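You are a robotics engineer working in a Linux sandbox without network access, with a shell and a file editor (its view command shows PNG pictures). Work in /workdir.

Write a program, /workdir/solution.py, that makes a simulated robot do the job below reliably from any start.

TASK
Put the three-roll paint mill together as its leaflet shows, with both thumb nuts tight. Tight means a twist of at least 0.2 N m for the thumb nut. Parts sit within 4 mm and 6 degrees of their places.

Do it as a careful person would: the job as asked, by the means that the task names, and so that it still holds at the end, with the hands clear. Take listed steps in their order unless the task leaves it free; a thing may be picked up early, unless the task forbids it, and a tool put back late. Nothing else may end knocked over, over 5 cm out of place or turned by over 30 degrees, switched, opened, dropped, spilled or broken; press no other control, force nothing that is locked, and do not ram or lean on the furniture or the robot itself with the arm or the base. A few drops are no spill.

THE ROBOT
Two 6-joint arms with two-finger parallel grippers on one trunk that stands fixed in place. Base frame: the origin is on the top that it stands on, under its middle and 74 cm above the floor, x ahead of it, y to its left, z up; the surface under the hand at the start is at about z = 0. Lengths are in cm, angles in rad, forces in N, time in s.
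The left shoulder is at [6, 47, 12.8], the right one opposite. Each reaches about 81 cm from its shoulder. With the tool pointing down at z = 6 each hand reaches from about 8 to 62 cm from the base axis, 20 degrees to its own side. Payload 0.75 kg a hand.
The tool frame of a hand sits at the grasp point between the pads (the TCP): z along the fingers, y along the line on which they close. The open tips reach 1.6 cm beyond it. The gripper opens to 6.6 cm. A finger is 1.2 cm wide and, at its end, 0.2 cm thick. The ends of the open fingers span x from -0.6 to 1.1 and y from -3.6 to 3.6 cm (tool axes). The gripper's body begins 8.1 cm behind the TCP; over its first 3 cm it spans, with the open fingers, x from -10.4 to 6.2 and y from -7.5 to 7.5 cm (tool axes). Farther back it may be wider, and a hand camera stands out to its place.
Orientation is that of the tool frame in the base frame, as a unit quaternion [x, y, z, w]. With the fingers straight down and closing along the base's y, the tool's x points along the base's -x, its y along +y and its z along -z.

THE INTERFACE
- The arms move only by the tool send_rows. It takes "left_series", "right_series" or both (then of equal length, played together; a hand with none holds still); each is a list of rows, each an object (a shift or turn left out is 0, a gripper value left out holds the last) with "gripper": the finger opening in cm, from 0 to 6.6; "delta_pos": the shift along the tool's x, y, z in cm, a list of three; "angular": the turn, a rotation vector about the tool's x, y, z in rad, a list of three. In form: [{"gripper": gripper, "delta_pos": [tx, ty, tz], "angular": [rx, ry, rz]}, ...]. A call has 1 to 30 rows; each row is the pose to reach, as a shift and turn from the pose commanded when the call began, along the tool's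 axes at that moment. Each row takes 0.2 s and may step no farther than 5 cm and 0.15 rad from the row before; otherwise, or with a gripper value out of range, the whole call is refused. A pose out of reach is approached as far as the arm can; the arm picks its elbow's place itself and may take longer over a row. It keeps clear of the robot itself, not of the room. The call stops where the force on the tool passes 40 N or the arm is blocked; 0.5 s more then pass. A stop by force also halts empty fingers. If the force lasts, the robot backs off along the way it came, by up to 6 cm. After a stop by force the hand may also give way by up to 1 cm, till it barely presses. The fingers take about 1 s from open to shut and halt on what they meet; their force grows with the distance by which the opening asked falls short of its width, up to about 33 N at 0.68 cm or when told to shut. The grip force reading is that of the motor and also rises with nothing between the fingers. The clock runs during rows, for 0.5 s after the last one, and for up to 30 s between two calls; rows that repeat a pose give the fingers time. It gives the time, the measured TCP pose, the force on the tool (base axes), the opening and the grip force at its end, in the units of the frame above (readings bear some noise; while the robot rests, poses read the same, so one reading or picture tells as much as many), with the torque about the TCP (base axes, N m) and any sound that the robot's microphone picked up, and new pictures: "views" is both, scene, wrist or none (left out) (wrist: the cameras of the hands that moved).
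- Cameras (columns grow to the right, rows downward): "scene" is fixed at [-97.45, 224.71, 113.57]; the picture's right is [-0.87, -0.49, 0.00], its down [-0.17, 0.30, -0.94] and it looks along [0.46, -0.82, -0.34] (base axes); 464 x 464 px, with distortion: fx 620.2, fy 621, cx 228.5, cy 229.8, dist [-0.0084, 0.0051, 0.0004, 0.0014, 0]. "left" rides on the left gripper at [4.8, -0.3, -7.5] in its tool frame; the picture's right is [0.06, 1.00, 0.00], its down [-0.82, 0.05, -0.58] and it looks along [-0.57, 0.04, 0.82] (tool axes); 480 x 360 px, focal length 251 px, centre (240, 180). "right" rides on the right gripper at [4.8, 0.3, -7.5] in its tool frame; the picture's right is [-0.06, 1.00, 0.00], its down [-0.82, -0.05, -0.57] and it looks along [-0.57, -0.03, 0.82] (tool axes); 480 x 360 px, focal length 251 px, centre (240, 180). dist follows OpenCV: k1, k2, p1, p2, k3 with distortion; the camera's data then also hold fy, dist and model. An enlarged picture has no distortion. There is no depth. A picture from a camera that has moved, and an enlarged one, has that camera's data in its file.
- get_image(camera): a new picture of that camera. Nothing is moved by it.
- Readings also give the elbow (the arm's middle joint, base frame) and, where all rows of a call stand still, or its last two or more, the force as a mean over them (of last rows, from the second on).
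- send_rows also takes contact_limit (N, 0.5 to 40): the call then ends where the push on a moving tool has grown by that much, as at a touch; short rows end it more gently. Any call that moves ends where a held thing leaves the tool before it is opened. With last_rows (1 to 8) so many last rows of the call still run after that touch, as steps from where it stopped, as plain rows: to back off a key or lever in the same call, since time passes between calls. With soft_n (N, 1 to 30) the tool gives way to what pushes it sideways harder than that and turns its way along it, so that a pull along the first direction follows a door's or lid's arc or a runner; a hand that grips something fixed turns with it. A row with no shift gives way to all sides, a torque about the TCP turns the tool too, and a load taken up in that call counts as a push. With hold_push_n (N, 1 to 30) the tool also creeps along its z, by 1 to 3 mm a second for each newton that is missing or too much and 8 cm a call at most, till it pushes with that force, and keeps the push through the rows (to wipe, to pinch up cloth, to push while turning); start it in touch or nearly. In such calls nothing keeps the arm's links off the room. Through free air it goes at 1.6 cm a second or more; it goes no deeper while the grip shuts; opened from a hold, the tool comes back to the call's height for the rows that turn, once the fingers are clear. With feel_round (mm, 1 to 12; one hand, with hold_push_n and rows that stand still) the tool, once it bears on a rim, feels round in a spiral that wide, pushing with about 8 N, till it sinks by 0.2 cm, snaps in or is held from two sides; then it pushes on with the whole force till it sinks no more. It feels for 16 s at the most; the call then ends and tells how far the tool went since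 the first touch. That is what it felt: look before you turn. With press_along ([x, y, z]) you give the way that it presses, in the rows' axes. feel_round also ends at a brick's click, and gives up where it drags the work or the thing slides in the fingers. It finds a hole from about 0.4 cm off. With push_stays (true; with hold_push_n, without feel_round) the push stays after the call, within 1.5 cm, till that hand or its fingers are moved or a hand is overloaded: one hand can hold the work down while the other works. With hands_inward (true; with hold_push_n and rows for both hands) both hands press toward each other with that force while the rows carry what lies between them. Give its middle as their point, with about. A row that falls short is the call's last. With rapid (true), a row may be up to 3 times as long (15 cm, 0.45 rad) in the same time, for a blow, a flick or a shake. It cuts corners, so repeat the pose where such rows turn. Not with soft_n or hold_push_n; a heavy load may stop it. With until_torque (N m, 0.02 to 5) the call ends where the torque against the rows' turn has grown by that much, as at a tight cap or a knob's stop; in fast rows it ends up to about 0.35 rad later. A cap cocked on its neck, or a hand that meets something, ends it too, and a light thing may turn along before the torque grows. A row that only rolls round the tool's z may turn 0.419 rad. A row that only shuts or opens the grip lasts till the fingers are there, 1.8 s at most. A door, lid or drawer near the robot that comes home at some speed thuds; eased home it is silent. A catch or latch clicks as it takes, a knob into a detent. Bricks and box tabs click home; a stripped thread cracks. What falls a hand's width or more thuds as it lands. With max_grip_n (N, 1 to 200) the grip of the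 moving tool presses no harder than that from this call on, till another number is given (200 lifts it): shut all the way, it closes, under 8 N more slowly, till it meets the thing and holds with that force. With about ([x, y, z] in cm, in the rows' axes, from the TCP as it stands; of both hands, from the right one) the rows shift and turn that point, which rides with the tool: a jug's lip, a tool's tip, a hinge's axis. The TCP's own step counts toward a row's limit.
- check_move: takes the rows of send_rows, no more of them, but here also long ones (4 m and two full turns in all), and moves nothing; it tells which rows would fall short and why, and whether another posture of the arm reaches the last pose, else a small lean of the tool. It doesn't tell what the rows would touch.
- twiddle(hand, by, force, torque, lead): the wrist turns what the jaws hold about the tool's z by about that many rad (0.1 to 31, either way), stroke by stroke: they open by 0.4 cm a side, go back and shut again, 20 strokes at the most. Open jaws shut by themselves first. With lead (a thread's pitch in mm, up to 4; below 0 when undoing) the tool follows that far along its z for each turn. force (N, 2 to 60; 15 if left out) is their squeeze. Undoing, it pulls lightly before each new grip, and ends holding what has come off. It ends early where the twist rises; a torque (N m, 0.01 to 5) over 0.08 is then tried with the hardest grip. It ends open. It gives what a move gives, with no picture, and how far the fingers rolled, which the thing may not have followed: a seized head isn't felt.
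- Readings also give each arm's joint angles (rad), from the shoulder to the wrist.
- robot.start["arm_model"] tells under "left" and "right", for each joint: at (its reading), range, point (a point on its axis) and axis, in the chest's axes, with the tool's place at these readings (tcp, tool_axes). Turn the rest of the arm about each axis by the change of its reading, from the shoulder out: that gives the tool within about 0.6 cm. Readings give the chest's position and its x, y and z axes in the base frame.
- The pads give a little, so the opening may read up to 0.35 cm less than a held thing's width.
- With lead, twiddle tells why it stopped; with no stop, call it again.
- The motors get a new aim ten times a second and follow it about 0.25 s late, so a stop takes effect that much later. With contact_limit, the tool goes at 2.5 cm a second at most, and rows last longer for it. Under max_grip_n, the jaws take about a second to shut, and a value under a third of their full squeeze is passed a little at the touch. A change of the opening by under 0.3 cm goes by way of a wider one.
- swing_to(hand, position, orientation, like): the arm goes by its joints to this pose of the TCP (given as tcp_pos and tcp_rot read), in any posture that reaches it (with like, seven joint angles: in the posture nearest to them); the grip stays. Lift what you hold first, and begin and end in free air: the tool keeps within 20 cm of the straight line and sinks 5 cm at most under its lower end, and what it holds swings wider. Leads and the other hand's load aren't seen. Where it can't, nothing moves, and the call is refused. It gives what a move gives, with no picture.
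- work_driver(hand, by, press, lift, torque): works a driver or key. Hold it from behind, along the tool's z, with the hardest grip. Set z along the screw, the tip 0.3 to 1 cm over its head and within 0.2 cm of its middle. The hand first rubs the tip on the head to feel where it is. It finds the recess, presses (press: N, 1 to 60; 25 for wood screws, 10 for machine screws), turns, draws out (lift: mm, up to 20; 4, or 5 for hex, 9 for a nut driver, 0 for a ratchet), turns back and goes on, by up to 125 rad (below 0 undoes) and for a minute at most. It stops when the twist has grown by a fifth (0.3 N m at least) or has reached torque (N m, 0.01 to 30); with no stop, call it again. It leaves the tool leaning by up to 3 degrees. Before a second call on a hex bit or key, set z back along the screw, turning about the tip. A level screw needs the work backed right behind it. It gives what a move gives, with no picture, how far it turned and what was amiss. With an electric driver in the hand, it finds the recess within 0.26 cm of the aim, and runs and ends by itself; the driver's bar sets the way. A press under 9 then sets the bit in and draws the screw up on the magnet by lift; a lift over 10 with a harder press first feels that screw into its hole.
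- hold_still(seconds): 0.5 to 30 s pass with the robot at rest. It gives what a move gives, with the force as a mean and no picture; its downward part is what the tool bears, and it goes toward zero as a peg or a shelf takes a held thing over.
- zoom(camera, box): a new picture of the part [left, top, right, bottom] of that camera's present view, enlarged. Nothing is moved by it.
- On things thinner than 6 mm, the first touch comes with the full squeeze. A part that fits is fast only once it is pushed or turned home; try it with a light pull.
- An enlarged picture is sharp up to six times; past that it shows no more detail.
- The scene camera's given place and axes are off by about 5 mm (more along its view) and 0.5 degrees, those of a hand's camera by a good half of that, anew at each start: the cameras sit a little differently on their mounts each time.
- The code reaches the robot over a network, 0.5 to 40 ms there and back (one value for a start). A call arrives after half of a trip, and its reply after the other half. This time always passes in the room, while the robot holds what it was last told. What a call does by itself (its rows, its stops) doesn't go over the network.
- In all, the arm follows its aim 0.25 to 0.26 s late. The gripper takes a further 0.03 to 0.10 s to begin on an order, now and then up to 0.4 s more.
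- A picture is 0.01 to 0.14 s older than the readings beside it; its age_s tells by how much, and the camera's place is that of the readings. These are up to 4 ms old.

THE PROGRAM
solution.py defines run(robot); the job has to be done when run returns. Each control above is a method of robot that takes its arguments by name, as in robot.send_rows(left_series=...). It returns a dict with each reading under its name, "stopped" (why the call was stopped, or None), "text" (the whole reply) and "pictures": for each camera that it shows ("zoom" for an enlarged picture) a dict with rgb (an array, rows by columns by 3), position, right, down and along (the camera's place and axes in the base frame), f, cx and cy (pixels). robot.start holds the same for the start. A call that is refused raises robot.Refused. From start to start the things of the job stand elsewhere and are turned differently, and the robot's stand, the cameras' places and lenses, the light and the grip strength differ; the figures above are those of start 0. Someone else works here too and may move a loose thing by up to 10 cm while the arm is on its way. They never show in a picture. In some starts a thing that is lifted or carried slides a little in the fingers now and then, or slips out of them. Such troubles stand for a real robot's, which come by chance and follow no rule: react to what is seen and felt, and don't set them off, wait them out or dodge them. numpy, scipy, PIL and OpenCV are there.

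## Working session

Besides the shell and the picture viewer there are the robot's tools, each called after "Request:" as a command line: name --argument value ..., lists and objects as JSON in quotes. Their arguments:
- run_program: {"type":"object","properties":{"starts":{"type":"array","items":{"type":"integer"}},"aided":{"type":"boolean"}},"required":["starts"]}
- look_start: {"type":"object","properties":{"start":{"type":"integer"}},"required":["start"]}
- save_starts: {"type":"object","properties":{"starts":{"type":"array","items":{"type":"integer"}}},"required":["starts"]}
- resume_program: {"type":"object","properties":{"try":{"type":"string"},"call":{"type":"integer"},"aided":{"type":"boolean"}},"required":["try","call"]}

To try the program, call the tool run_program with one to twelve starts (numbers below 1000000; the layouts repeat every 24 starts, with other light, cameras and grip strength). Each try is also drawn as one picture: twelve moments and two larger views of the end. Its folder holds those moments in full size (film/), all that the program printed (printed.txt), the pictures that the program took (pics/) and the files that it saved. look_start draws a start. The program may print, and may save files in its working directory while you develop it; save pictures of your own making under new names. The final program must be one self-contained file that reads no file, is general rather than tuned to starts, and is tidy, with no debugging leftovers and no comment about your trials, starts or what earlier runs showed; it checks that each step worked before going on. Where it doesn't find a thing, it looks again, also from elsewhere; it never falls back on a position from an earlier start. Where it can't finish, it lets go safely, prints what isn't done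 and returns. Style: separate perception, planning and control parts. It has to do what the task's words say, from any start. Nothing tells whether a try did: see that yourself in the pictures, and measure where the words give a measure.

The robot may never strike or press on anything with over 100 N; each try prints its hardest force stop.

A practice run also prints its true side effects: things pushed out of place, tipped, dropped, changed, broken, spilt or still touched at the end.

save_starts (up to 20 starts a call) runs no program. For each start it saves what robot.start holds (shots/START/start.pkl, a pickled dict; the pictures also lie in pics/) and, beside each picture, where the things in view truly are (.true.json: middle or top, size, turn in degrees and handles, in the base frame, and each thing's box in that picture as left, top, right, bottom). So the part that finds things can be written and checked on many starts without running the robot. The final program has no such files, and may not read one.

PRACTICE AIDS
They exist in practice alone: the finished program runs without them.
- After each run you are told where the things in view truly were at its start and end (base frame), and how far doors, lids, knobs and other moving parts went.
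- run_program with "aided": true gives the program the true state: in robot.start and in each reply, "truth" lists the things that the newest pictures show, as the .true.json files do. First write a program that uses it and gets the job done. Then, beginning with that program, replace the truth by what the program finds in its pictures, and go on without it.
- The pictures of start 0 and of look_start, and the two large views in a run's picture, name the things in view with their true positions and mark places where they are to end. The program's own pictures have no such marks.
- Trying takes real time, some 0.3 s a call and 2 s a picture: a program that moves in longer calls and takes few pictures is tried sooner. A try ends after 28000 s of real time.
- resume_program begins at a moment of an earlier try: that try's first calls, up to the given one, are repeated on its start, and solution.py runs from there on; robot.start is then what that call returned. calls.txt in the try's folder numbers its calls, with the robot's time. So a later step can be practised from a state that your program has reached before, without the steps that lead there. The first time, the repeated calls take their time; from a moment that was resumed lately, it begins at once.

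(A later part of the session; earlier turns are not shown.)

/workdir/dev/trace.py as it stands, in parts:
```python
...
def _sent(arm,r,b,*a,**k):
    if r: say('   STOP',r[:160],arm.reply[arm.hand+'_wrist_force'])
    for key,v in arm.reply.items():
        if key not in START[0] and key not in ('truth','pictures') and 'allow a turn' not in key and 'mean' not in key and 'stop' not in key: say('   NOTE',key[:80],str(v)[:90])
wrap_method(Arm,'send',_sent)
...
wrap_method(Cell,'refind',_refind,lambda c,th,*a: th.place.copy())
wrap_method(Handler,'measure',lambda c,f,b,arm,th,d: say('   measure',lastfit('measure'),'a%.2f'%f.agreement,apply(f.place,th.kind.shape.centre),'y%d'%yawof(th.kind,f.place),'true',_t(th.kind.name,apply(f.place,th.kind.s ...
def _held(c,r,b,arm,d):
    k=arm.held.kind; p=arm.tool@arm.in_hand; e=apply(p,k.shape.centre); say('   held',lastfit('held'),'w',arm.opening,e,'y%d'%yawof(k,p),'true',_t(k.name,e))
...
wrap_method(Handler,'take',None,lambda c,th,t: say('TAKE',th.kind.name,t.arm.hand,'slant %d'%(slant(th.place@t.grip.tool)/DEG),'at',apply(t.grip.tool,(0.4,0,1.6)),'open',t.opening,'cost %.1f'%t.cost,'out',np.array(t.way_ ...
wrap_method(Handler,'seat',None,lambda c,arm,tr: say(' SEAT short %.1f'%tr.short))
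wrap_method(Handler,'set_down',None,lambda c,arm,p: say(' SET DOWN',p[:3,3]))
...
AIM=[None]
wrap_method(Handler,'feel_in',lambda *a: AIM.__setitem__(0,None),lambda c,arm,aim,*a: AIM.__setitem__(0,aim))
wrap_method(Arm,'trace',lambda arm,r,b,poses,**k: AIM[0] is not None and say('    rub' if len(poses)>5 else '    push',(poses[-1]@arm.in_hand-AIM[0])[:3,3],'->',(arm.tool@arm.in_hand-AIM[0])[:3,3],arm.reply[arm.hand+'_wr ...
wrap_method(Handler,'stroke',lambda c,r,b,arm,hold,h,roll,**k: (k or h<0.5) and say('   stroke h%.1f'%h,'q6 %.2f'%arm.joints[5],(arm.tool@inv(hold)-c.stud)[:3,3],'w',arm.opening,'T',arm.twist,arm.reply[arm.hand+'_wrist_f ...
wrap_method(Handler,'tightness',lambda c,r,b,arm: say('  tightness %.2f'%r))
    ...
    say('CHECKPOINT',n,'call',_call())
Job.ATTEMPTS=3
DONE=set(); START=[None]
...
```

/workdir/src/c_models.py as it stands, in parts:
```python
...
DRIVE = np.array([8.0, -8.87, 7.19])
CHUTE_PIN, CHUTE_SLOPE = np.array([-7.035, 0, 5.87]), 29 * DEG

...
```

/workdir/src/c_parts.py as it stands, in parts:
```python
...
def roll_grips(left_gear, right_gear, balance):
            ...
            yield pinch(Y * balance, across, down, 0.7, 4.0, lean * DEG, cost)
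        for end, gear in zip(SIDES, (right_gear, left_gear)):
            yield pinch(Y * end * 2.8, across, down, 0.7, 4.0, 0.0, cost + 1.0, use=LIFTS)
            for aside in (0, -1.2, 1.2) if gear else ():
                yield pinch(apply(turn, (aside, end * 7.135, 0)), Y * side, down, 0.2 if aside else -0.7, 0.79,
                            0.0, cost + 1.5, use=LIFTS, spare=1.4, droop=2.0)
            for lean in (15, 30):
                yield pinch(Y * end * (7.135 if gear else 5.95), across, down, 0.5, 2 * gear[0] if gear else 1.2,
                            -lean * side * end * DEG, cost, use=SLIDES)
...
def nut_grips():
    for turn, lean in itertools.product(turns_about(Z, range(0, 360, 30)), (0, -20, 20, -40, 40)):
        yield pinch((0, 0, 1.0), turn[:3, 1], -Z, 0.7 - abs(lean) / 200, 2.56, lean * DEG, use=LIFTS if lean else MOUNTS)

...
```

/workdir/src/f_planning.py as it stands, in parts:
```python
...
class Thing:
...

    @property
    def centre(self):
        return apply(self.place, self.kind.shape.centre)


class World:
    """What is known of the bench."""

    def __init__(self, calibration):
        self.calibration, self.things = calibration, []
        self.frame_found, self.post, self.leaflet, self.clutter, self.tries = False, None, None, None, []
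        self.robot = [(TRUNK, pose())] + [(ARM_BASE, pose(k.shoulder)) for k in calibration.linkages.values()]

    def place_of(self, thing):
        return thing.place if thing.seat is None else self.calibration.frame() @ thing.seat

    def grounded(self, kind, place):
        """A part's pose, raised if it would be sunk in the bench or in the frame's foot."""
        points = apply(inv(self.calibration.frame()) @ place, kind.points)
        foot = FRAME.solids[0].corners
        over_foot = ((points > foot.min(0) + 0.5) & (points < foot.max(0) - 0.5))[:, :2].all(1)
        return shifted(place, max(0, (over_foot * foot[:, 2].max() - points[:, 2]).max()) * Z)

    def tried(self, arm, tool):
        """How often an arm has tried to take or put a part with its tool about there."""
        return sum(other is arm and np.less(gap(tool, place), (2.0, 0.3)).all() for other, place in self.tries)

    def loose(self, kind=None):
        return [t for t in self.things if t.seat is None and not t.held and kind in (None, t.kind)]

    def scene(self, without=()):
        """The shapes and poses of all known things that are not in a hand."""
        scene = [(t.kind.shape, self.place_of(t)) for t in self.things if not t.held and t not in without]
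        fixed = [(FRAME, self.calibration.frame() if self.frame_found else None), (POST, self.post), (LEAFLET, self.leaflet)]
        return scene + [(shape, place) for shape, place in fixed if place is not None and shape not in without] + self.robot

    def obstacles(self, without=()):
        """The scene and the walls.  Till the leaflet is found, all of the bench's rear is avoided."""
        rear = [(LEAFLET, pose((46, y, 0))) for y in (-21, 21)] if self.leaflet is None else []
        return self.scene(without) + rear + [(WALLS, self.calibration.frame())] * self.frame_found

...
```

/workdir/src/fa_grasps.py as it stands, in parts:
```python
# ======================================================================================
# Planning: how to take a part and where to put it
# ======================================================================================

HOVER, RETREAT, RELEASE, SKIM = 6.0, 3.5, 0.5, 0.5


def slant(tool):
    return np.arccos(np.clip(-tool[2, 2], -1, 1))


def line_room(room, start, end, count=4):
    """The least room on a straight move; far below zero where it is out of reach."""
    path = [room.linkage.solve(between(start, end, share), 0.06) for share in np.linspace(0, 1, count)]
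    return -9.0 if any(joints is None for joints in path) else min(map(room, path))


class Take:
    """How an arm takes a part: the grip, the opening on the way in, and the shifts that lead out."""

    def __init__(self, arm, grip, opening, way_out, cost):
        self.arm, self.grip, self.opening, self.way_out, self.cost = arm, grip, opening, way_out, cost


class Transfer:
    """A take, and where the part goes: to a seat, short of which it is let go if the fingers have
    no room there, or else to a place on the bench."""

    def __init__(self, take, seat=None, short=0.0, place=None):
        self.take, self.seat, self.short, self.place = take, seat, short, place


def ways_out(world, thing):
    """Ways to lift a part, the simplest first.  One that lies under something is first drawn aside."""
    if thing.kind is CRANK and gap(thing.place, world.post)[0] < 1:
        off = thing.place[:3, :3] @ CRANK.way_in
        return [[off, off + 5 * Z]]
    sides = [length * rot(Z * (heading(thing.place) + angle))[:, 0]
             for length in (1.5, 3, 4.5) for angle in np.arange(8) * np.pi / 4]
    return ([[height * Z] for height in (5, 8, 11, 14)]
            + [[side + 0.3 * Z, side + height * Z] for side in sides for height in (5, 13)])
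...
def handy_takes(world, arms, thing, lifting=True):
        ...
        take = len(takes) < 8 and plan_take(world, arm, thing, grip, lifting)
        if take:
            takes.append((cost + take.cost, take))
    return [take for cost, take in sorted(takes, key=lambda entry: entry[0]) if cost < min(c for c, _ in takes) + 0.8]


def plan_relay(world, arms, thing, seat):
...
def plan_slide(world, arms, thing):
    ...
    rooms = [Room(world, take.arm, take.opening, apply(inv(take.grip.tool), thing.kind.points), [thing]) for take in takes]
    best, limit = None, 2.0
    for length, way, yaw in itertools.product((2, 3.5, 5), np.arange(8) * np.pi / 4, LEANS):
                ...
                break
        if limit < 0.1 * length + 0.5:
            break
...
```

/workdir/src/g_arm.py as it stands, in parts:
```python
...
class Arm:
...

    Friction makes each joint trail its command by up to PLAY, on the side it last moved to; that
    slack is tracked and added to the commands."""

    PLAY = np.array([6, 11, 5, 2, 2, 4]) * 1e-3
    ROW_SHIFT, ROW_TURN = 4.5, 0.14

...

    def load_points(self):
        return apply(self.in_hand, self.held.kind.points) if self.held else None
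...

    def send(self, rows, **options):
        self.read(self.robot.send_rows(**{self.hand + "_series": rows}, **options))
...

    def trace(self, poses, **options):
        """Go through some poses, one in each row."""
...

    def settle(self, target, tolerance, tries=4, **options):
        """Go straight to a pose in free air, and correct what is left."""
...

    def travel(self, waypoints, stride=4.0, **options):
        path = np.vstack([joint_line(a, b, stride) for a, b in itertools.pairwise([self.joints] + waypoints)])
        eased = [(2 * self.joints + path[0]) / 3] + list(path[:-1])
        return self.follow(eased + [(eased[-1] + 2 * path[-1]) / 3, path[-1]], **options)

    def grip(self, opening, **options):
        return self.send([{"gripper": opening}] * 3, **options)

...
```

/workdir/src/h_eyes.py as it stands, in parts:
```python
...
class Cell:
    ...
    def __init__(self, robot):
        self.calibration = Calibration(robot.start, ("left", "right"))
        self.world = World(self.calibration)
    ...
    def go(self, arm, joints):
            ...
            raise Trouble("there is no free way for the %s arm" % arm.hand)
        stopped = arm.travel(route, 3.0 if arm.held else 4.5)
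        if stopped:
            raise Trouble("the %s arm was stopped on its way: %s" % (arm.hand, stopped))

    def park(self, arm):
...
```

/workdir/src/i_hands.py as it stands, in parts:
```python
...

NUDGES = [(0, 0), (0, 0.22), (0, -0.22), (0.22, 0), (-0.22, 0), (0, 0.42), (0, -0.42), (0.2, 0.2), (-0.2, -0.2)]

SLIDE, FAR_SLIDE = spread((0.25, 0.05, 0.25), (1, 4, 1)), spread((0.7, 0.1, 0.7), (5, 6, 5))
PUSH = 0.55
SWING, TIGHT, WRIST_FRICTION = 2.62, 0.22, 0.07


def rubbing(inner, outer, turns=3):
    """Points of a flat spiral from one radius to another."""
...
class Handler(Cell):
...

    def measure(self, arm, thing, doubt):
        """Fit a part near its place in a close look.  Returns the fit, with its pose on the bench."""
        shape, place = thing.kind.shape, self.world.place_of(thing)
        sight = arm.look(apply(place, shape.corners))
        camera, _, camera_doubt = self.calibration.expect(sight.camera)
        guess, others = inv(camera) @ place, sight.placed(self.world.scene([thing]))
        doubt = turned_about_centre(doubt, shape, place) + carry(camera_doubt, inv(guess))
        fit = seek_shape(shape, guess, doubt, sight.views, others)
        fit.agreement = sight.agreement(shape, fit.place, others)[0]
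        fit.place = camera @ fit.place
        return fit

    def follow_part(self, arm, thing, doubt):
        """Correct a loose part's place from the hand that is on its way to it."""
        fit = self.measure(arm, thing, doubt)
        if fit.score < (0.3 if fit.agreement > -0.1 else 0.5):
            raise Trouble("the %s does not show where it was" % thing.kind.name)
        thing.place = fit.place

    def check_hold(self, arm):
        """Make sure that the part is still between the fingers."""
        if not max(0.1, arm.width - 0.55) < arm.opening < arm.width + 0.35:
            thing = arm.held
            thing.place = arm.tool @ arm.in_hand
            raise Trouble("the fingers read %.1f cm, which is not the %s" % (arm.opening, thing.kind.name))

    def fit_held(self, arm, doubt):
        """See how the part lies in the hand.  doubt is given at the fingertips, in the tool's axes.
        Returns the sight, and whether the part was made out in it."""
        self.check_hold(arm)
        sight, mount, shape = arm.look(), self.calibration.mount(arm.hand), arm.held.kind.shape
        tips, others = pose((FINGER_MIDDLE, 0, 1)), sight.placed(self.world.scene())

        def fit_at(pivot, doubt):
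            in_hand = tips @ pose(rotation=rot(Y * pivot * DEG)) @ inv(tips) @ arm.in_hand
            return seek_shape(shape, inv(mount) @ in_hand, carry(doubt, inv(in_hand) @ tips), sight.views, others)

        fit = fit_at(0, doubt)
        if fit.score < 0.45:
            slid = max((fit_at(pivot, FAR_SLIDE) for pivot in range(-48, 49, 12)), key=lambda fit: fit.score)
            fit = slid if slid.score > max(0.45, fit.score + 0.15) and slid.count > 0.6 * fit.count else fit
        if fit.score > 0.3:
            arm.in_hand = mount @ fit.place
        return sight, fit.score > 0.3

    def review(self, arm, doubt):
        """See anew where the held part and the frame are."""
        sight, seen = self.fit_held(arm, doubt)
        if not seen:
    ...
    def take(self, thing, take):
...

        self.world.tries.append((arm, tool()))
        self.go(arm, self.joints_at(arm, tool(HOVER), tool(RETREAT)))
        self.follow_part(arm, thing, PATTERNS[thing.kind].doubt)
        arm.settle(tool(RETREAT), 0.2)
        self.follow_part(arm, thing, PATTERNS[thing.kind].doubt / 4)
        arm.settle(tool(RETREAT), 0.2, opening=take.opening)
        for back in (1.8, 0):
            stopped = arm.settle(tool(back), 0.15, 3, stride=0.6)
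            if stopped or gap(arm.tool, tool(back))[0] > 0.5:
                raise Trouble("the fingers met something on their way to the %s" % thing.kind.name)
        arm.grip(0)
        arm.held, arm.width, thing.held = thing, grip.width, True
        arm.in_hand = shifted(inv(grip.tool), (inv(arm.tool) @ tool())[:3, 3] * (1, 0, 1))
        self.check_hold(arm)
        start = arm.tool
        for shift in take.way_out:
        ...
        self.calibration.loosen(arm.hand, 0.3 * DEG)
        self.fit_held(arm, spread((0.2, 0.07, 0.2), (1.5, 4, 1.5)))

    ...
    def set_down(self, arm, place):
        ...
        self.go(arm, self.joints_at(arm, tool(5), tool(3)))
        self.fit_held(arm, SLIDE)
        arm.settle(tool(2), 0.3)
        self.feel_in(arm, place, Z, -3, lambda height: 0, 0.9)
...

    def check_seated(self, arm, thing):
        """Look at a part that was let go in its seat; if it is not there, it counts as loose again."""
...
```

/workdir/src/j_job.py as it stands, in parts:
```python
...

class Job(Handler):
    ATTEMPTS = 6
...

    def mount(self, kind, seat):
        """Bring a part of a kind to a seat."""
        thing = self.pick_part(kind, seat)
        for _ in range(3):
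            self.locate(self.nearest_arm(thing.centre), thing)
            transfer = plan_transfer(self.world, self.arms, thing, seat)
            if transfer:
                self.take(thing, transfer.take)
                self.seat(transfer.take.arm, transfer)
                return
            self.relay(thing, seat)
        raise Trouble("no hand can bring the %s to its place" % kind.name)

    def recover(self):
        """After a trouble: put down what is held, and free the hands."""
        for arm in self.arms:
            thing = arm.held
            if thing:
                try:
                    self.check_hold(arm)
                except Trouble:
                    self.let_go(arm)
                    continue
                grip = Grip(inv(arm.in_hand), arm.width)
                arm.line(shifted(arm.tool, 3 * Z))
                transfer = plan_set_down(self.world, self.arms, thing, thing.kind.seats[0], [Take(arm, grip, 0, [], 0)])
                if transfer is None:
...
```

```bash
cd /workdir; cat > /tmp/a.py <<'E'
exec(open('/workdir/dev/off.py').read())
for name in ['034_start16','034_start0','034_start2','034_start9']:
    R=Run(name); out=[]
    lines=open(R.dir+'/trace.txt').read().splitlines()
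    for i,l in enumerate(lines):
        if 'TAKE' in l: w=l.split(); hand='left' if ' left ' in l else 'right'; nm=w[2]; 
        if 'misfit' in l and 'held' in lines[i-1]:
            k=int(l.split()[0])
            while hand+'_joint angles' not in R.log[k][2]: k-=1
            print(name[4:],nm,hand,k,np.delete(R.log[k][2][hand+'_joint angles'],2).round(2))
R=Run('034_start16'); print(np.delete(R.log[300][2]['left_joint angles'],2)); print(R.log[0][2]['arm_model']['left']['range'])
E
python3 /tmp/a.py
```

```text
start16 two-gear left 105 [ 1.15  0.8   0.83 -0.24  1.45  2.79]
start16 brass-gear right 195 [0.92 0.58 1.08 0.03 1.44 2.47]
start16 brass-gear right 231 [0.92 0.58 1.17 0.04 1.33 2.47]
start16 black-gear right 384 [ 1.3   0.51  1.44 -0.56  1.21 -0.04]
start16 bearing left 472 [ 1.08  0.56  1.12 -0.05  1.43 -2.  ]
start16 bearing right 527 [ 0.98  0.33  1.5   0.04  1.28 -2.18]
start16 hopper right 793 [ 0.96  0.56  1.05  0.    1.51 -0.61]
start16 apron right 839 [ 1.41  0.3   1.88 -0.59  0.96 -1.38]
start16 crank right 894 [0.72 0.44 1.44 0.08 1.19 2.26]
start0 two-gear left 130 [ 1.17  0.83  0.77 -0.3   1.48  2.76]
start0 brass-gear right 187 [ 0.94  0.62  1.    0.03  1.47 -0.65]
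start0 brass-gear right 203 [ 0.94  0.64  0.9   0.03  1.56 -0.65]
start0 brass-gear right 226 [ 0.93  0.64  1.07  0.05  1.39 -0.65]
start0 black-gear left 293 [ 1.32  0.63  1.21 -0.58  1.16 -0.09]
start0 bearing right 343 [ 1.1   0.69  0.91  0.02  1.49 -2.06]
start0 bearing right 388 [ 0.98  0.33  1.5   0.04  1.27 -2.18]
start0 hopper right 681 [ 0.96  0.64  0.91 -0.02  1.65 -0.62]
start0 hopper right 688 [ 1.    0.7   0.81 -0.1   1.74 -0.58]
start0 hopper right 700 [ 1.03  0.84  0.61 -0.19  1.92 -0.59]
start0 apron right 745 [ 1.43  0.29  1.9  -0.64  0.96 -1.34]
start0 crank right 794 [0.72 0.44 1.45 0.09 1.18 2.26]
start2 two-gear right 126 [ 0.83  0.34  1.58  0.07  1.28 -0.71]
start2 two-gear right 133 [ 0.87  0.41  1.5  -0.01  1.38 -0.65]
start2 brass-gear right 265 [0.68 0.55 1.23 0.21 1.64 2.26]
start2 black-gear right 333 [ 1.16  0.19  1.94 -0.57  1.03 -0.01]
start2 bearing right 380 [ 0.95  0.39  1.42  0.06  1.39 -2.16]
start2 bearing right 427 [0.76 0.13 1.8  0.07 1.27 0.78]
start2 hopper right 712 [ 0.8   0.3   1.47  0.01  1.42 -0.73]
start2 apron right 756 [ 1.31  0.03  2.29 -0.71  0.89 -1.26]
start2 crank right 810 [0.44 0.26 1.72 0.16 1.18 2.01]
start2 crank right 829 [0.49 0.29 1.67 0.16 1.2  2.05]
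start9 two-gear left 126 [ 1.17  0.8   0.84 -0.26  1.41  2.78]
start9 brass-gear right 184 [ 0.95  0.62  1.1  -0.03  1.35 -0.69]
start9 black-gear left 257 [ 1.33  0.67  1.13 -0.54  1.23 -0.08]
start9 bearing right 307 [ 1.1   0.7   0.88 -0.02  1.51 -2.1 ]
start9 bearing right 356 [ 1.    0.34  1.48 -0.03  1.29 -2.2 ]
start9 hopper right 652 [ 0.98  0.57  1.03 -0.04  1.52 -0.66]
start9 apron right 703 [ 1.52  0.57  1.5  -0.81  1.15 -1.33]
start9 crank right 757 [0.75 0.47 1.4  0.   1.23 2.24]
[ 1.31  0.68  1.02 -0.52  1.37 -0.1 ]
[[-3.05433, 3.05433], [-1.81514, 1.22173], [0.0, 0.0], [0.03491, 3.10669], [-3.05433, 3.05433], [-1.8326, 2.19911], [-3.05433, 3.05433]]
```

```bash
cd /workdir; awk '/TAKE hopper/,/In place: hopper/' runs/034_start0/trace.txt | cut -c1-150 | grep -v NOTE | head -60; awk '/TAKE brass/,/In place: brass/' runs/034_start0/trace.txt | cut -c1-150 | grep -v NOTE | tail -n +9 | head -70
```

```text
647 TAKE hopper right slant 0 at [0.  1.5 3.1] open 6.6 cost 0.0 out [[0.0, 0.0, 11.0]]
651    measure s0.73 n1038 d[-0.03  0.06 -0.14] [-0.2  0.4  0. ] a0.94 [ 33.34 -22.97   1.86] y-109 true [33.6, -22.6, 2.0] y-108 t0
654    measure s0.73 n1110 d[0.04 0.02 0.05] [ 0.1 -0.1 -0. ] a0.92 [ 33.39 -22.96   1.91] y-109 true [33.6, -22.6, 2.0] y-108 t0
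660    held s0.86 n444 d[ 0.01 -0.07 -0.03] [ 0.1 -0.2 -0.3] w 4.43 [ 33.22 -23.28  12.61] y-109 true [33.5, -22.8, 12.7] y-109 t0
660  SEAT short 0.0
664    held s0.81 n454 d[0.01 0.01 0.01] [ 0.2  0.1 -0. ] w 4.43 [35.66 -4.35 21.27] y89 true [35.7, -3.9, 21.4] y90 t1
664    frame True s0.78 n115 d[ 0.   -0.01  0.02] [-0.  -0.1  0.2]
669    held s0.83 n462 d[-0.   -0.02  0.02] [-0.7  0.   0.1] w 4.43 [35.6  -4.5  13.35] y89 true [35.6, -4.0, 13.5] y90 t1
669    frame True s0.88 n123 d[ 0.04 -0.01 -0.01] [ 0.   0.  -0.1]
672     push [0.   0.   1.53] -> [0.01 0.11 1.62] [0.8, 1.6, 2.2]
673     push [-0.01 -0.06  1.07] -> [0.09 0.04 1.19] [6.1, 8.1, 4.4]
674     push [-0.06 -0.09  0.64] -> [0.08 0.03 1.18] [5.7, 7.1, 5.6]
676     rub [-0.11 -0.1   0.55] -> [ 0.08 -0.29  0.54] [1.2, -0.9, -2.2]
677    held s0.83 n490 d[-0.   -0.16  0.22] [-5.3  0.1  0. ] w 4.39 [35.64 -4.59 12.  ] y89 true [35.6, -4.1, 12.1] y90 t5
678     push [0.09 0.06 0.22] -> [ 0.18 -0.22  0.56] [-7.6, -14.2, 2.2]
679     push [0.04 0.22 0.01] -> [ 0.16 -0.23  0.51] [-6.9, -13.0, 6.6]
681     rub [-0.01  0.39 -0.12] -> [ 0.32 -0.2   0.39] [2.5, 1.4, 4.3]
682    held s0.87 n453 d[ 0.09 -0.09  0.33] [-5.4 -1.9  0.4] w 4.36 [35.79 -4.57 11.96] y89 true [35.8, -4.0, 12.1] y90 t5
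682    misfit left 0.72 across 0.26 angle 5.4
684     push [0.   0.   0.44] -> [ 0.2  -0.14  0.8 ] [6.4, 6.1, 6.0]
685     push [-0.12  0.09  0.25] -> [ 0.23 -0.27  0.45] [-5.4, -13.9, 3.0]
686     push [-0.26  0.25 -0.1 ] -> [ 0.21 -0.29  0.49] [-4.0, -11.5, 5.8]
688     rub [-0.38  0.43 -0.14] -> [ 0.22 -0.21  0.37] [1.9, -2.7, 3.6]
689    held s0.83 n478 d[ 0.06 -0.11  0.31] [-5.5 -1.1  0.7] w 4.32 [35.71 -4.55 11.92] y89 true [35.8, -4.0, 12.1] y90 t5
689    misfit left 0.68 across 0.17 angle 5.1
695    held s0.88 n501 d[ 0.   -0.07  0.07] [-2.3 -0.2  0.1] w 4.28 [35.56 -4.35 13.51] y89 true [35.6, -3.8, 13.6] y90 t2
695    frame True s0.65 n169 d[ 0.07 -0.08  0.03] [-0.1 -0.1 -0.1]
698     push [0.   0.   1.43] -> [ 0.09 -0.02  1.2 ] [7.8, 14.1, 2.3]
699     push [-0.06  0.01  0.65] -> [ 0.03 -0.03  0.36] [5.7, 8.3, -0.1]
700     push [-0.08  0.03 -0.19] -> [ 0.07 -0.08  0.08] [7.7, 11.8, 5.4]
701    held s0.85 n479 d[-0.   -0.01  0.02] [-0.4  0.1 -0. ] w 4.28 [35.63 -4.52 11.34] y88 true [35.7, -4.0, 11.5] y90 t0
701    misfit left 0.10 across 0.09 angle 0.5
706    frame True s0.78 n223 d[-0.03  0.04 -0.04] [-0.  -0.   0.2]
708    measure s0.87 n958 d[-0.06  0.03  0.14] [-0.2  0.1 -0.5] a0.75 [35.62 -4.5  11.38] y88 true [35.7, -4.0, 11.5] y90 t0
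708    misfit left 0.14 across 0.07 angle 0.5
708 >>> In place: hopper
173    frame True s0.69 n144 d[0.05 0.05 0.03] [ 0. -0. -0.]
177     push [ 0.   -0.    5.66] -> [0.05 0.03 5.67] [3.9, 5.6, -2.3]
178     push [-0.03 -0.02  5.12] -> [0.03 0.   5.07] [2.1, 4.7, -3.3]
179     push [-0.05 -0.02  4.52] -> [0.03 0.01 4.53] [3.4, 4.9, -2.3]
180     push [-0.06 -0.03  3.98] -> [ 0.02 -0.    4.28] [5.6, 6.5, 2.7]
181     push [-0.08 -0.02  3.73] -> [ 0.02 -0.    4.23] [4.0, 6.0, 3.8]
183     rub [-0.09 -0.02  3.6 ] -> [-0.01 -0.05  4.13] [8.1, 8.9, -3.6]
185     rub [-0.08  0.01  3.42] -> [-0.11 -0.11  4.12] [-0.3, -2.4, -6.3]
187     rub [-0.02  0.08  3.33] -> [-0.01 -0.13  4.07] [-1.4, -4.6, -6.9]
188    held s0.58 n137 d[0.   0.05 0.06] [2.7 0.  0. ] w 3.92 [37.36 -5.16 11.29] y-91 true [37.5, -4.5, 11.3] y-90 t9
188    misfit left 4.13 across 0.08 angle 3.1
192    held s0.53 n155 d[ 0.02 -0.06  0.18] [-1.9  0.   0.4] w 3.92 [37.36 -5.1  13.67] y-90 true [37.4, -4.4, 13.4] y-90 t7
192    frame True s0.64 n139 d[ 0.04 -0.02  0.03] [ 0.  -0.  -0.1]
197     push [0.   0.   5.83] -> [-0.    0.16  6.32] [1.8, 3.3, -1.9]
199     rub [ 0.   -0.09  5.69] -> [-0.1  -0.18  6.59] [-3.0, -5.7, -7.6]
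201     rub [0.06 0.01 5.88] -> [-0.1   0.15  6.6 ] [7.0, 10.0, -1.7]
203     rub [ 0.12 -0.08  5.81] -> [-0.    0.08  6.65] [6.6, 9.5, -2.7]
204    held s0.46 n182 d[ 0.03 -0.09  0.02] [-2.8  0.1  0.1] w 3.92 [37.39 -5.1  13.82] y-90 true [37.4, -4.2, 13.4] y-90 t8
204    misfit left 6.66 across 0.03 angle 1.9
210    held s0.53 n162 d[ 0.01  0.03 -0.12] [0.4 0.  0. ] w 3.92 [37.5  -4.93 13.48] y-90 true [37.6, -4.1, 13.1] y-90 t9
210    frame True s0.70 n109 d[-0.01 -0.03 -0.01] [-0.1 -0.   0.1]
212     push [0.   0.   5.66] -> [0.   0.13 5.95] [0.3, 2.0, 1.3]
213     push [-0.   -0.08  5.4 ] -> [0.08 0.07 5.7 ] [0.1, 1.1, 1.3]
214     push [-0.05 -0.12  5.15] -> [0.03 0.07 5.34] [7.5, 11.5, -2.2]
215     push [-0.06 -0.16  4.79] -> [-0.02 -0.17  4.79] [5.5, 8.4, -2.1]
216     push [-0.05 -0.06  4.24] -> [-0.01 -0.05  4.38] [5.1, 6.5, -3.0]
217     push [-0.04 -0.03  3.83] -> [ 0.03 -0.1   3.75] [0.5, -0.9, -1.4]
218     push [-0.06  0.02  3.2 ] -> [ 0.06 -0.12  3.23] [-0.1, -4.1, -0.8]
219     push [-0.1   0.09  2.68] -> [ 0.08 -0.1   3.02] [-0.2, -3.2, 2.0]
220     push [-0.14  0.15  2.47] -> [ 0.04 -0.06  2.55] [-0.8, -2.8, -1.1]
221     push [-0.17  0.19  2.  ] -> [ 0.04 -0.06  2.24] [0.1, -3.8, 0.8]
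222     push [-0.19  0.22  1.69] -> [ 0.04 -0.12  1.97] [1.0, -3.4, 1.8]
223     push [-0.22  0.3   1.42] -> [ 0.05 -0.12  1.77] [0.0, -4.8, 4.4]
224     push [-0.25  0.35  1.4 ] -> [ 0.05 -0.11  1.71] [-2.1, -8.6, 0.4]
226     rub [-0.28  0.42  1.4 ] -> [ 0.08 -0.1   1.51] [1.2, -4.5, -5.4]
227    held s0.74 n150 d[-0.04  0.17 -0.38] [-0.2 -0.1 -0.1] w 3.92 [37.41 -5.01  8.3 ] y-90 true [37.5, -4.4, 8.3] y-90 t6
228    held s0.71 n157 d[-0.    0.01 -0.03] [ 0.2 -0.   0.1] w 3.92 [37.41 -5.    8.26] y-90 true [37.5, -4.4, 8.3] y-90 t6
228    misfit left 1.10 across 0.09 angle 0.4
234    frame True s0.74 n407 d[-0.03  0.01  0.01] [ 0.   0.  -0.1]
236    measure s0.62 n348 d[0.01 0.09 0.14] [-1.6 -0.  -0.3] a0.78 [37.38 -4.99  7.3 ] y-90 true [37.5, -4.5, 7.3] y-90 t11
236    misfit left 0.14 across 0.09 angle 1.6
236 >>> In place: brass-gear roll
```

```bash
cd /workdir; cp -r src /tmp/src_034; python3 - <<'E'
import re
def sub(f,a,b,n=1):
    s=open('src/'+f).read(); assert s.count(a)>=1,(f,a); 
    if n==1: assert s.count(a)==1,(f,a,s.count(a))
    open('src/'+f,'w').write(s.replace(a,b))
def between(f,a,b,new):
    s=open('src/'+f).read(); i=s.index(a); j=s.index(b,i) if b else len(s); open('src/'+f,'w').write(s[:i]+new+s[j:])

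# ---- arm
sub('g_arm.py','''    Friction makes each joint trail its command by up to PLAY, on the side it last moved to; that
    slack is tracked and added to the commands."""

    PLAY = np.array([6, 11, 5, 2, 2, 4]) * 1e-3
''','''    Friction makes each joint trail its command by up to its play, on the side it last moved to;
    that slack is tracked and added to the commands."""

''')
between('g_arm.py','    def send(self','    def trace(self','''    @property
    def play(self):
        """The shoulder's play grows with its load, as the arm reaches out."""
        return np.array([4, np.interp(self.joints[1], (-0.3, 0, 0.35), (7.5, 11, 13)), 7.5, 3, 2.5, 4.5]) * 1e-3

    def send(self, rows, **options):
        """Play some rows.  Returns whether the torque asked for ended them; any other stop is a trouble."""
        self.read(self.robot.send_rows(**{self.hand + "_series": rows}, **options))
        stopped = self.reply["stopped"]
        if stopped:
            self.slack = np.zeros(6)
            if "until_torque" not in options or "torque" not in stopped:
                raise Trouble(stopped.split(";")[0])
        return bool(stopped)

    def follow(self, path, opening=None, pressing=False, **options):
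        """Play a path of joint vectors.  Where the tool may press on something, the lag that it
        leaves is kept in mind, so that the next move takes it back."""
        play, last, aims = self.play, self.joints, []
        slack = self.slack.clip(-play, play)
        for joints in path:
            moving = np.abs(joints - last) > 8e-4
            slack, last = np.where(moving, np.sign(joints - last) * play, slack), np.where(moving, joints, last)
            aims.append(joints - self.calibration.offsets(self.hand) + slack)
        command, steps = self.reading + self.slack, []
        for a, b in itertools.pairwise([command] + aims):
            shift, turn = gap(self.linkage.tool(a), self.linkage.tool(b))
            steps += list(np.linspace(a, b, 2 + int(max(shift / self.ROW_SHIFT, turn / self.ROW_TURN) * 1.05))[1:])
        steps += steps[-1:]
        while steps:
            origin = inv(self.linkage.tool(command))
            rows = [to_step(origin @ self.linkage.tool(joints)) for joints in steps[:20]]
            if self.send([{"delta_pos": row[:3].tolist(), "angular": row[3:].tolist(),
                           **({} if opening is None else {"gripper": opening})} for row in rows], **options):
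                return True
            command, steps = steps[:20][-1], steps[20:]
        self.slack = command - self.reading if pressing else (command - self.reading).clip(-self.play, self.play)
        return False

''')
between('g_arm.py','    def settle(self','    def travel(self','''    def settle(self, target, tolerance, tries=5, **options):
        """Go straight to a pose in free air, and correct what is left."""
        for _ in range(tries):
            self.line(target, **options)
            shift, turn = gap(self.tool, target)
            if shift < tolerance and turn < 0.1 * tolerance:
                break

''')
sub('g_arm.py','''        return self.follow(eased + [(eased[-1] + 2 * path[-1]) / 3, path[-1]], **options)''','''        self.follow(eased + [(eased[-1] + 2 * path[-1]) / 3, path[-1]])''')
sub('g_arm.py','def travel(self, waypoints, stride=4.0, **options):','def travel(self, waypoints, stride):')
sub('g_arm.py','''    def grip(self, opening, **options):
        return self.send([{"gripper": opening}] * 3, **options)''','''    def grip(self, opening):
        self.send([{"gripper": opening}] * 3)''')
sub('h_eyes.py','''        stopped = arm.travel(route, 3.0 if arm.held else 4.5)
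        if stopped:
            raise Trouble("the %s arm was stopped on its way: %s" % (arm.hand, stopped))
''','''        arm.travel(route, 3.0 if arm.held else 4.5)
''')

# ---- parts
between('c_parts.py','        for end, gear in zip(SIDES, (right_gear, left_gear)):','            for lean in (15, 30):','''        for end, gear in zip(SIDES, (right_gear, left_gear)):
            for lean in LEANS[:3]:
                yield pinch(Y * end * 2.8, across, down, 0.7, 4.0, lean, cost + 1.0, use=LIFTS)
            for aside in (0, -1.2, 1.2) if gear else ():
                yield pinch(apply(turn, (aside, end * 7.135, 0)), Y * side, down, 0.4 if aside else -0.7, 0.79, 0.0,
                            cost + 1.5, use=LIFTS if aside or gear[0] > 2 else SLIDES, spare=1.0, droop=2.0)
''')

# ---- planning
sub('f_planning.py','''    def scene(self, without=()):''','''    def seated_at(self, seat):
        return next((t for t in self.things if t.seat is not None and gap(t.seat, seat)[0] < 0.5), None)

    def scene(self, without=()):''')
sub('fa_grasps.py','''    if thing.kind is CRANK and gap(thing.place, world.post)[0] < 1:
''','''    pegs = [world.post, world.calibration.frame() @ CRANK.seats[0]]
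    if thing.kind is CRANK and any(peg is not None and gap(thing.place, peg)[0] < 2.5 for peg in pegs):
''')
sub('fa_grasps.py','''        if take:
            takes.append((cost + take.cost, take))
    return [take for cost, take in sorted(takes, key=lambda entry: entry[0]) if cost < min(c for c, _ in takes) + 0.8]''',
'''        if take:
            take.cost += cost
            takes.append(take)
    takes.sort(key=lambda take: take.cost)
    return [take for take in takes if take.cost < takes[0].cost + 0.8]''')
sub('fa_grasps.py','best, limit = None, 2.0','best, limit = None, 4.0')
sub('fa_grasps.py','if limit < 0.1 * length + 0.5:','if limit < 0.1 * length + 1.5:')

# ---- hands
between('i_hands.py','NUDGES =','def rubbing','''SLIDE, FAR_SLIDE = spread((0.25, 0.05, 0.25), (1, 4, 1)), spread((0.7, 0.1, 0.7), (5, 6, 5))
PUSH = 0.55


''')
between('i_hands.py','    def measure(self','    def check_hold','''    def measure(self, arm, thing, doubt):
        """Fit a part near its place in a close look.  Returns its pose on the bench, or None."""
        shape, place = thing.kind.shape, self.world.place_of(thing)
        sight = arm.look(apply(place, shape.corners))
        camera, _, camera_doubt = self.calibration.expect(sight.camera)
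        guess, others = inv(camera) @ place, sight.placed(self.world.scene([thing]))
        doubt = turned_about_centre(doubt, shape, place) + carry(camera_doubt, inv(guess))
        fit = seek_shape(shape, guess, doubt, sight.views, others)
        needed = 0.3 if sight.agreement(shape, fit.place, others)[0] > -0.5 else 0.5
        return camera @ fit.place if fit.score > needed else None

    def follow_part(self, arm, thing, doubt):
        """Correct a loose part's place from the hand that is on its way to it."""
        place = self.measure(arm, thing, doubt)
        if place is None:
            raise Trouble("the %s does not show where it was" % thing.kind.name)
        thing.place = place

''')
between('i_hands.py','    def check_hold','    def review','''    def check_hold(self, arm):
        """Make sure that the part is still between the fingers."""
        if not arm.holds(arm.width):
            raise Trouble("the fingers read %.1f cm, which is not the %s" % (arm.opening, arm.held.kind.name))

    def fit_held(self, arm, doubt, swung=False):
        """See how the part lies in the hand, where it may also have swung far.  doubt is given at the
        fingertips, in the tool's axes.  Returns the sight, and whether the part was made out in it."""
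        self.check_hold(arm)
        sight, mount, shape = arm.look(), self.calibration.mount(arm.hand), arm.held.kind.shape
        tips, others = pose((FINGER_MIDDLE, 0, 1)), sight.placed(self.world.scene())

        def fit_at(pivot, doubt):
            in_hand = tips @ pose(rotation=rot(Y * pivot * DEG)) @ inv(tips) @ arm.in_hand
            return seek_shape(shape, inv(mount) @ in_hand, carry(doubt, inv(in_hand) @ tips), sight.views, others)

        fit = fit_at(0, doubt)
        if swung and fit.score < 0.45:
            slid = max((fit_at(pivot, FAR_SLIDE) for pivot in range(-48, 49, 12)), key=lambda fit: fit.score)
            fit = slid if slid.score > max(0.45, fit.score + 0.15) and slid.count > 0.6 * fit.count else fit
        if fit.score > 0.3:
            arm.in_hand = mount @ fit.place
        return sight, fit.score > 0.3

''')
sub('i_hands.py','sight, seen = self.fit_held(arm, doubt)','sight, seen = self.fit_held(arm, doubt, swung=True)')
between('i_hands.py','        self.world.tries.append((arm, tool()))','        arm.grip(0)\n        arm.held','''        self.world.tries.append((arm, tool()))
        cramped = Room(self.world, arm, FULL_OPENING, without=[thing]).of_hand(tool(RETREAT)) < 1.0
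        arm.grip(take.opening if cramped else FULL_OPENING)
        self.go(arm, self.joints_at(arm, tool(HOVER), tool(RETREAT)))
        self.follow_part(arm, thing, PATTERNS[thing.kind].doubt)
        arm.settle(tool(RETREAT), 0.2)
        self.follow_part(arm, thing, PATTERNS[thing.kind].doubt / 4)
        arm.settle(tool(RETREAT), 0.2, opening=take.opening)
        for back in (1.8, 0):
            arm.line(tool(back), stride=0.6, pressing=True)
            if gap(arm.tool, tool(back))[0] < 0.9:
                arm.settle(tool(back), 0.15, 4)
            if (np.abs((inv(tool(back)) @ arm.tool)[:3, 3]) > (0.6, 0.6, 0.45)).any():
                raise Trouble("the fingers met something on their way to the %s" % thing.kind.name)
''')
sub('i_hands.py','self.fit_held(arm, spread((0.2, 0.07, 0.2), (1.5, 4, 1.5)))','self.fit_held(arm, spread((0.2, 0.07, 0.2), (1.5, 4, 1.5)), swung=True)')
sub('i_hands.py','''        self.fit_held(arm, SLIDE)
        arm.settle(tool(2), 0.3)''','''        self.fit_held(arm, SLIDE, swung=True)
        arm.settle(tool(2), 0.3)''')
between('i_hands.py','    def check_seated',None,'''    def sits(self, thing, above=0.0):
        """Look whether a part that was let go is in its seat, or at most so far above it."""
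        middle = apply(self.world.place_of(thing), thing.kind.shape.centre)
        arm = self.nearest_arm(middle)
        for spin in (0, 1.3, -1.3):
            if self.visit(arm, middle, 20, spin):
                self.fit_frame(arm, arm.look(), 0.3)
                place = self.measure(arm, thing, spread((0.3, 0.3, 0.3 + above / 2), 3))
                if place is not None:
                    left, across, angle = self.misfit(thing.kind, place, thing.seat)
                    if -0.35 < left < 0.35 + above and across < 0.4 and angle < 5 * DEG + 0.1 * above:
                        return True
                    thing.place = place
        return False
''')
sub('g_arm.py','''    def load_points(self):''','''    def holds(self, width):
        """Whether the shut fingers read as they do on something this wide."""
        return max(0.1, width - 0.55) < self.opening < width + 0.35

    def load_points(self):''')
open('src/ia_nuts.py','w').write('''# ======================================================================================
# Control: the thumb nuts
# ======================================================================================

SWING = 2.62  # how far the wrist rolls to either side in a stroke
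NUT_RUN = 0.9  # how far a nut runs down its stud
TIGHT, WRIST_FRICTION = 0.22, 0.07  # N m
ON_NUT = pose(rotation=DOWN) @ pose((-FINGER_MIDDLE, 0, -FINGERTIP))


class Fitter(Handler):
    """Also starts the nuts on their studs and tightens them."""

    def over_stud(self, seat, height, aside=(0, 0)):
        return self.calibration.frame() @ pose(seat[:3, 3] + (*aside, height))

    def stroke(self, arm, axis, hold, roll, **options):
        """Turn the hand, which is at `hold` in these axes, about their z till the wrist has this roll."""
        angles = np.linspace(arm.joints[5], roll, 2 + int(abs(roll - arm.joints[5]) / 0.12))[1:]
        return arm.follow([plan_twist(arm.linkage, axis, hold, angle) for angle in angles], **options)

    def start_nut(self, arm, seat):
        """Press the held nut on its stud and turn it, till a light pull shows that the thread has taken."""
        for aside in [(0, 0), (0, 0.22), (0, -0.22), (0.22, 0), (-0.22, 0), (0, 0.42), (0, -0.42)]:
            self.stroke(arm, self.over_stud(seat, 2.2), inv(arm.in_hand), -SWING)
            self.review(arm, SLIDE / 4)
            hold = inv(arm.in_hand)
            arm.settle(arm.linkage.tool(plan_twist(arm.linkage, self.over_stud(seat, 1.4, aside), hold, -SWING)), 0.1)
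            for height, roll in ((0.8, -SWING), (0.2, -SWING), (0.4, SWING)):
                self.stroke(arm, self.over_stud(seat, height, aside), hold, roll, pressing=True)
            low = arm.tool
            arm.line(shifted(low, 0.9 * Z), pressing=True)
            self.check_hold(arm)
            if arm.tool[2, 3] - low[2, 3] < 0.35:
                arm.line(low, pressing=True)
                return
        raise Trouble("the thumb nut does not take on its stud")

    def tighten(self, seat):
        """Run the nut on a stud down stroke by stroke, till it bears the twist asked for."""
        arm = self.nearest_arm(self.over_stud(seat, 0)[:3, 3])
        self.park(arm.other)
        self.go(arm, plan_twist(arm.linkage, self.over_stud(seat, 5), ON_NUT, -SWING))
        self.fit_frame(arm, arm.look(), 0.3)
        start = arm.linkage.tool(plan_twist(arm.linkage, self.over_stud(seat, 0.8), ON_NUT, -SWING))
        arm.settle(shifted(start, 2.5 * Z), 0.2, opening=5.0)
        for _ in range(12):
            arm.settle(start, 0.2, 3)
            arm.grip(0)
            try:
                if not arm.holds(NUT_WIDTH):
                    raise Trouble("the fingers read %.1f cm, which is not the thumb nut" % arm.opening)
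                ended = self.stroke(arm, self.over_stud(seat, 0.6), ON_NUT, SWING - 0.4, pressing=True, until_torque=0.3)
                tight = (ended or arm.twist > TIGHT) and self.tightness(arm) > TIGHT
            finally:
                arm.grip(5.0)
            if tight:
                self.withdraw(arm)
                return
            self.stroke(arm, self.over_stud(seat, 0.9), ON_NUT, -SWING)
        raise Trouble("the thumb nut does not get tight")

    def tightness(self, arm):
        """The twist that the nut bears when the hand turns on by a little, less the wrist's friction."""
        twists = []
        for _ in range(3):
            arm.send([{"angular": [0, 0, 0.05]}] * 3)
            twists.append(arm.twist)
        arm.send([{"angular": [0, 0, -0.05]}] * 3)
        return sorted(twists)[1] - WRIST_FRICTION
''')
sub('c_parts.py','0.7 - abs(lean) / 200, 2.56, lean * DEG, use=LIFTS if lean else MOUNTS)','0.7 - abs(lean) / 200, NUT_WIDTH, lean * DEG,\n                    use=LIFTS if lean else MOUNTS)')
sub('c_models.py','CHUTE_PIN, CHUTE_SLOPE =','NUT_WIDTH = 2.56\nCHUTE_PIN, CHUTE_SLOPE =')

# ---- job
sub('j_job.py','class Job(Handler):','class Job(Fitter):')
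between('j_job.py','    def mount(self',None,'''    def mount(self, kind, seat):
        """Bring a part of a kind to a seat, and let go of it there."""
        thing = self.pick_part(kind, seat)
        for _ in range(3):
            self.locate(self.nearest_arm(thing.centre), thing)
            transfer = plan_transfer(self.world, self.arms, thing, seat)
            if transfer:
                break
            self.relay(thing, seat)
        else:
            raise Trouble("no hand can bring the %s to its place" % kind.name)
        arm = transfer.take.arm
        self.take(thing, transfer.take)
        self.world.tries.append((arm, self.calibration.frame() @ transfer.seat @ transfer.take.grip.tool))
        self.bring(arm, transfer.seat)
        if kind is NUT:
            self.start_nut(arm, transfer.seat)
        else:
            self.push_home(arm, transfer.seat, transfer.short)
        thing.seat = transfer.seat
        self.let_go(arm)
        return thing

    def fill(self, kind, seat):
        """One step of the leaflet: mount a part, tighten it if it is a nut, and see that it sits."""
        thing = self.world.seated_at(seat) or self.mount(kind, seat)
        if not self.sits(thing, NUT_RUN if kind is NUT else 0):
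            thing.seat = None
            raise Trouble("the %s does not sit in its place" % kind.name)
        if kind is NUT:
            self.tighten(seat)
            if not self.sits(thing):
                raise Trouble("the thumb nut has not run down to its comb")

    def put_aside(self, arm):
        """Lift the held part out of wherever it is, and set it down on the bench."""
        thing, grip = arm.held, Grip(inv(arm.in_hand), arm.width)
        thing.place, start = arm.tool @ arm.in_hand, arm.tool
        if self.room(arm)(arm.joints) < 1.0:
            for shift in plan_way_out(self.world, arm, thing, grip) or [3 * Z]:
                arm.line(shifted(start, shift), stride=0.8)
        transfer = plan_set_down(self.world, self.arms, thing, thing.kind.seats[0], [Take(arm, grip, 0, [], 0)])
        if transfer is None:
            raise Trouble("there is no place to put the %s down" % thing.kind.name)
        self.set_down(arm, transfer.place)

    def recover(self):
        """After a trouble: put down what is held, and free the hands."""
        for arm in self.arms:
            if arm.held is None:
                self.withdraw(arm)
            elif arm.holds(arm.width):
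                self.put_aside(arm)
            else:
                self.let_go(arm)

    def persist(self, step, *arguments):
        """Do a step, and after a trouble do it anew."""
        for attempt in range(self.ATTEMPTS):
            try:
                if attempt:
                    self.recover()
                return step(*arguments)
            except (Trouble, self.robot.Refused) as trouble:
                print("Trouble:", trouble)
        raise Trouble("giving up after %d attempts" % self.ATTEMPTS)

    def assemble(self):
        self.persist(self.prepare)
        self.finish()

    def finish(self):
        self.persist(self.clear_frame)
        for kind in LEAFLET_ORDER:
            for seat in kind.seats:
                if not self.world.seated_at(seat):
                    self.persist(self.fill, kind, seat)
                    print("In place:", kind.name)
        for arm in self.arms:
            self.persist(self.park, arm)


def run(robot):
    Job(robot).assemble()
''')
sub('h_eyes.py','''        self.calibration = Calibration(robot.start, ("left", "right"))''','''        self.robot, self.calibration = robot, Calibration(robot.start, ("left", "right"))''')

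# ---- dev trace
s=open('dev/trace.py').read()
s=s.replace("""    if r: say('   STOP',r[:160],arm.reply[arm.hand+'_wrist_force'])
""","""    if r: say('   STOP',arm.reply['stopped'][:60],arm.reply[arm.hand+'_wrist_force'])
""").replace("and 'mean' not in key and 'stop' not in key","and 'mean' not in key and not key.startswith('stop')")
s=s.replace("""lambda c,f,b,arm,th,d: say('   measure',lastfit('measure'),'a%.2f'%f.agreement,apply(f.place,th.kind.shape.centre),'y%d'%yawof(th.kind,f.place),'true',_t(th.kind.name,apply(f.place,th.kind.shape.centre))))""",
"""lambda c,p,b,arm,th,d: say('   measure',lastfit('measure'),'a%.2f'%AGREE[0],*(['NONE','true',_t(th.kind.name,th.centre)] if p is None else [apply(p,th.kind.shape.centre),'y%d'%yawof(th.kind,p),'true',_t(th.kind.name,apply(p,th.kind.shape.centre))])))
AGREE=[0]; wrap_method(Sight,'agreement',lambda s,r,b,*a: AGREE.__setitem__(0,r[0]))""")
s=s.replace("def _held(c,r,b,arm,d):","def _held(c,r,b,arm,d,swung=False):")
s=s.replace("""wrap_method(Handler,'seat',None,lambda c,arm,tr: say(' SEAT short %.1f'%tr.short))""","""wrap_method(Handler,'push_home',None,lambda c,arm,seat,short: say(' SEAT short %.1f'%short,arm.joints))
wrap_method(Arm,'settle',lambda arm,r,b,t,tol,*a,**k: gap(arm.tool,t)[0]>1.5*tol and say('    unsettled %.2f'%tol,(arm.tool-t)[:3,3],arm.joints))""")
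s=s.replace("""wrap_method(Handler,'feel_in',lambda *a: AIM.__setitem__(0,None),lambda c,arm,aim,*a: AIM.__setitem__(0,aim))""","""wrap_method(Handler,'feel_in',lambda *a: AIM.__setitem__(0,None),lambda c,arm,aim,*a: AIM.__setitem__(0,aim))
wrap_method(Job,'recover',None,lambda c: AIM.__setitem__(0,None))""")
i=s.index("wrap_method(Handler,'stroke'"); j=s.index("def _ck")
s=s[:i]+"""wrap_method(Fitter,'stroke',lambda c,r,b,arm,axis,hold,roll,**k: k and say('   stroke h%.1f'%(axis[2,3]-COMB_TOP),'q6 %.2f'%arm.joints[5],(arm.tool@inv(hold)-axis)[:3,3],'w',arm.opening,'T',arm.twist,arm.reply[arm.hand+'_wrist_force']))
wrap_method(Fitter,'tightness',lambda c,r,b,arm: say('  tightness %.2f'%r))
"""+s[j:]
s=s.replace("Job.ATTEMPTS=3","Job.ATTEMPTS=4")
open('dev/trace.py','w').write(s)
E
python3 dev/build.py rec trace; python3 -c "import solution" && python3 dev/plan_all.py 3 10 15 16 2>&1 | tail; cat dev/res.py
```

```text
3 SLIDE:l16/16!0.9[-2.  -0.1]15 CLEAR:r1/0!2.7[ 10. -13.] l0/14!0.8c0.3 r3/0s1.6 r0/29s0.3 r0/0 r0/0 r0/0!0.4 r0/0!0.5 r0/0 r1/29 r0/0!0.7 15s
10 CLEAR:r3/0!1.9[  8. -23.] l0/14 l18/14s1.7 r0/29s0.3 r0/0 r0/0 r0/0!0.4 r0/0!0.4 r0/0!0.2 r0/29 r0/0!0.7 3s
15 CLEAR:r15/14!2.7[ 24. -27.] l13/14!0.4c0.5 r15/0s1.7c0.6 r0/29s0.2 r0/0 r14/14!0.3w r0/0!0.4 r0/0!0.8 r1/0 r0/29 r0/0!0.7 2s
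16 l15/14!0.3c0.5 r15/0s1.6!0.3w l0/29s0.3!0.3c0.5 r0/0 RELAY:bearil14/14!0.8w[12.  0.] r0/0 r0/0!0.4 r0/0!0.5 r1/0 r0/29 r0/0!0.7 2s
@recorded
def run(robot):
    c=restore(robot,CK); c.finish()
```

```bash
cd /workdir; cat > dev/ed.py <<'E'
def sub(f,a,b,n=1):
    f=f if '/' in f else 'src/'+f
    s=open(f).read(); assert s.count(a)>=1,(f,a)
    if n==1: assert s.count(a)==1,(f,a,s.count(a))
    open(f,'w').write(s.replace(a,b))
def between(f,a,b,new):
    f=f if '/' in f else 'src/'+f
    s=open(f).read(); i=s.index(a); j=s.index(b,i) if b else len(s); open(f,'w').write(s[:i]+new+s[j:])
E
python3 - <<'E'
exec(open('dev/ed.py').read())
between('i_hands.py','    def sits(',None,'''    def is_in(self, kind, place, seat, above):
        left, across, angle = self.misfit(kind, place, seat)
        return -0.35 < left < 0.35 + above and across < 0.4 and angle < 5 * DEG + 0.1 * above

    def sits(self, thing, above=0.0):
        """Look whether a part that was let go is in its seat, or at most so far above it."""
        middle = apply(self.world.place_of(thing), thing.kind.shape.centre)
        arm = self.nearest_arm(middle)
        for spin in (0, 1.3, -1.3):
            if self.visit(arm, middle, 20, spin):
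                self.fit_frame(arm, arm.look(), 0.3)
                place = self.measure(arm, thing, spread((0.3, 0.3, 0.3 + above / 2), 3))
                if place is not None:
                    thing.place = place
                    if self.is_in(thing.kind, place, thing.seat, above):
                        return True
        return False
''')
sub('j_job.py','''            transfer = plan_transfer(self.world, self.arms, thing, seat)
''','''            if kind is NUT and self.is_in(kind, thing.place, seat, NUT_RUN):
                thing.seat = seat
                return thing
            transfer = plan_transfer(self.world, self.arms, thing, seat)
''')
E
python3 dev/build.py rec trace; python3 -c "import solution"
```

```text
(no output)
```

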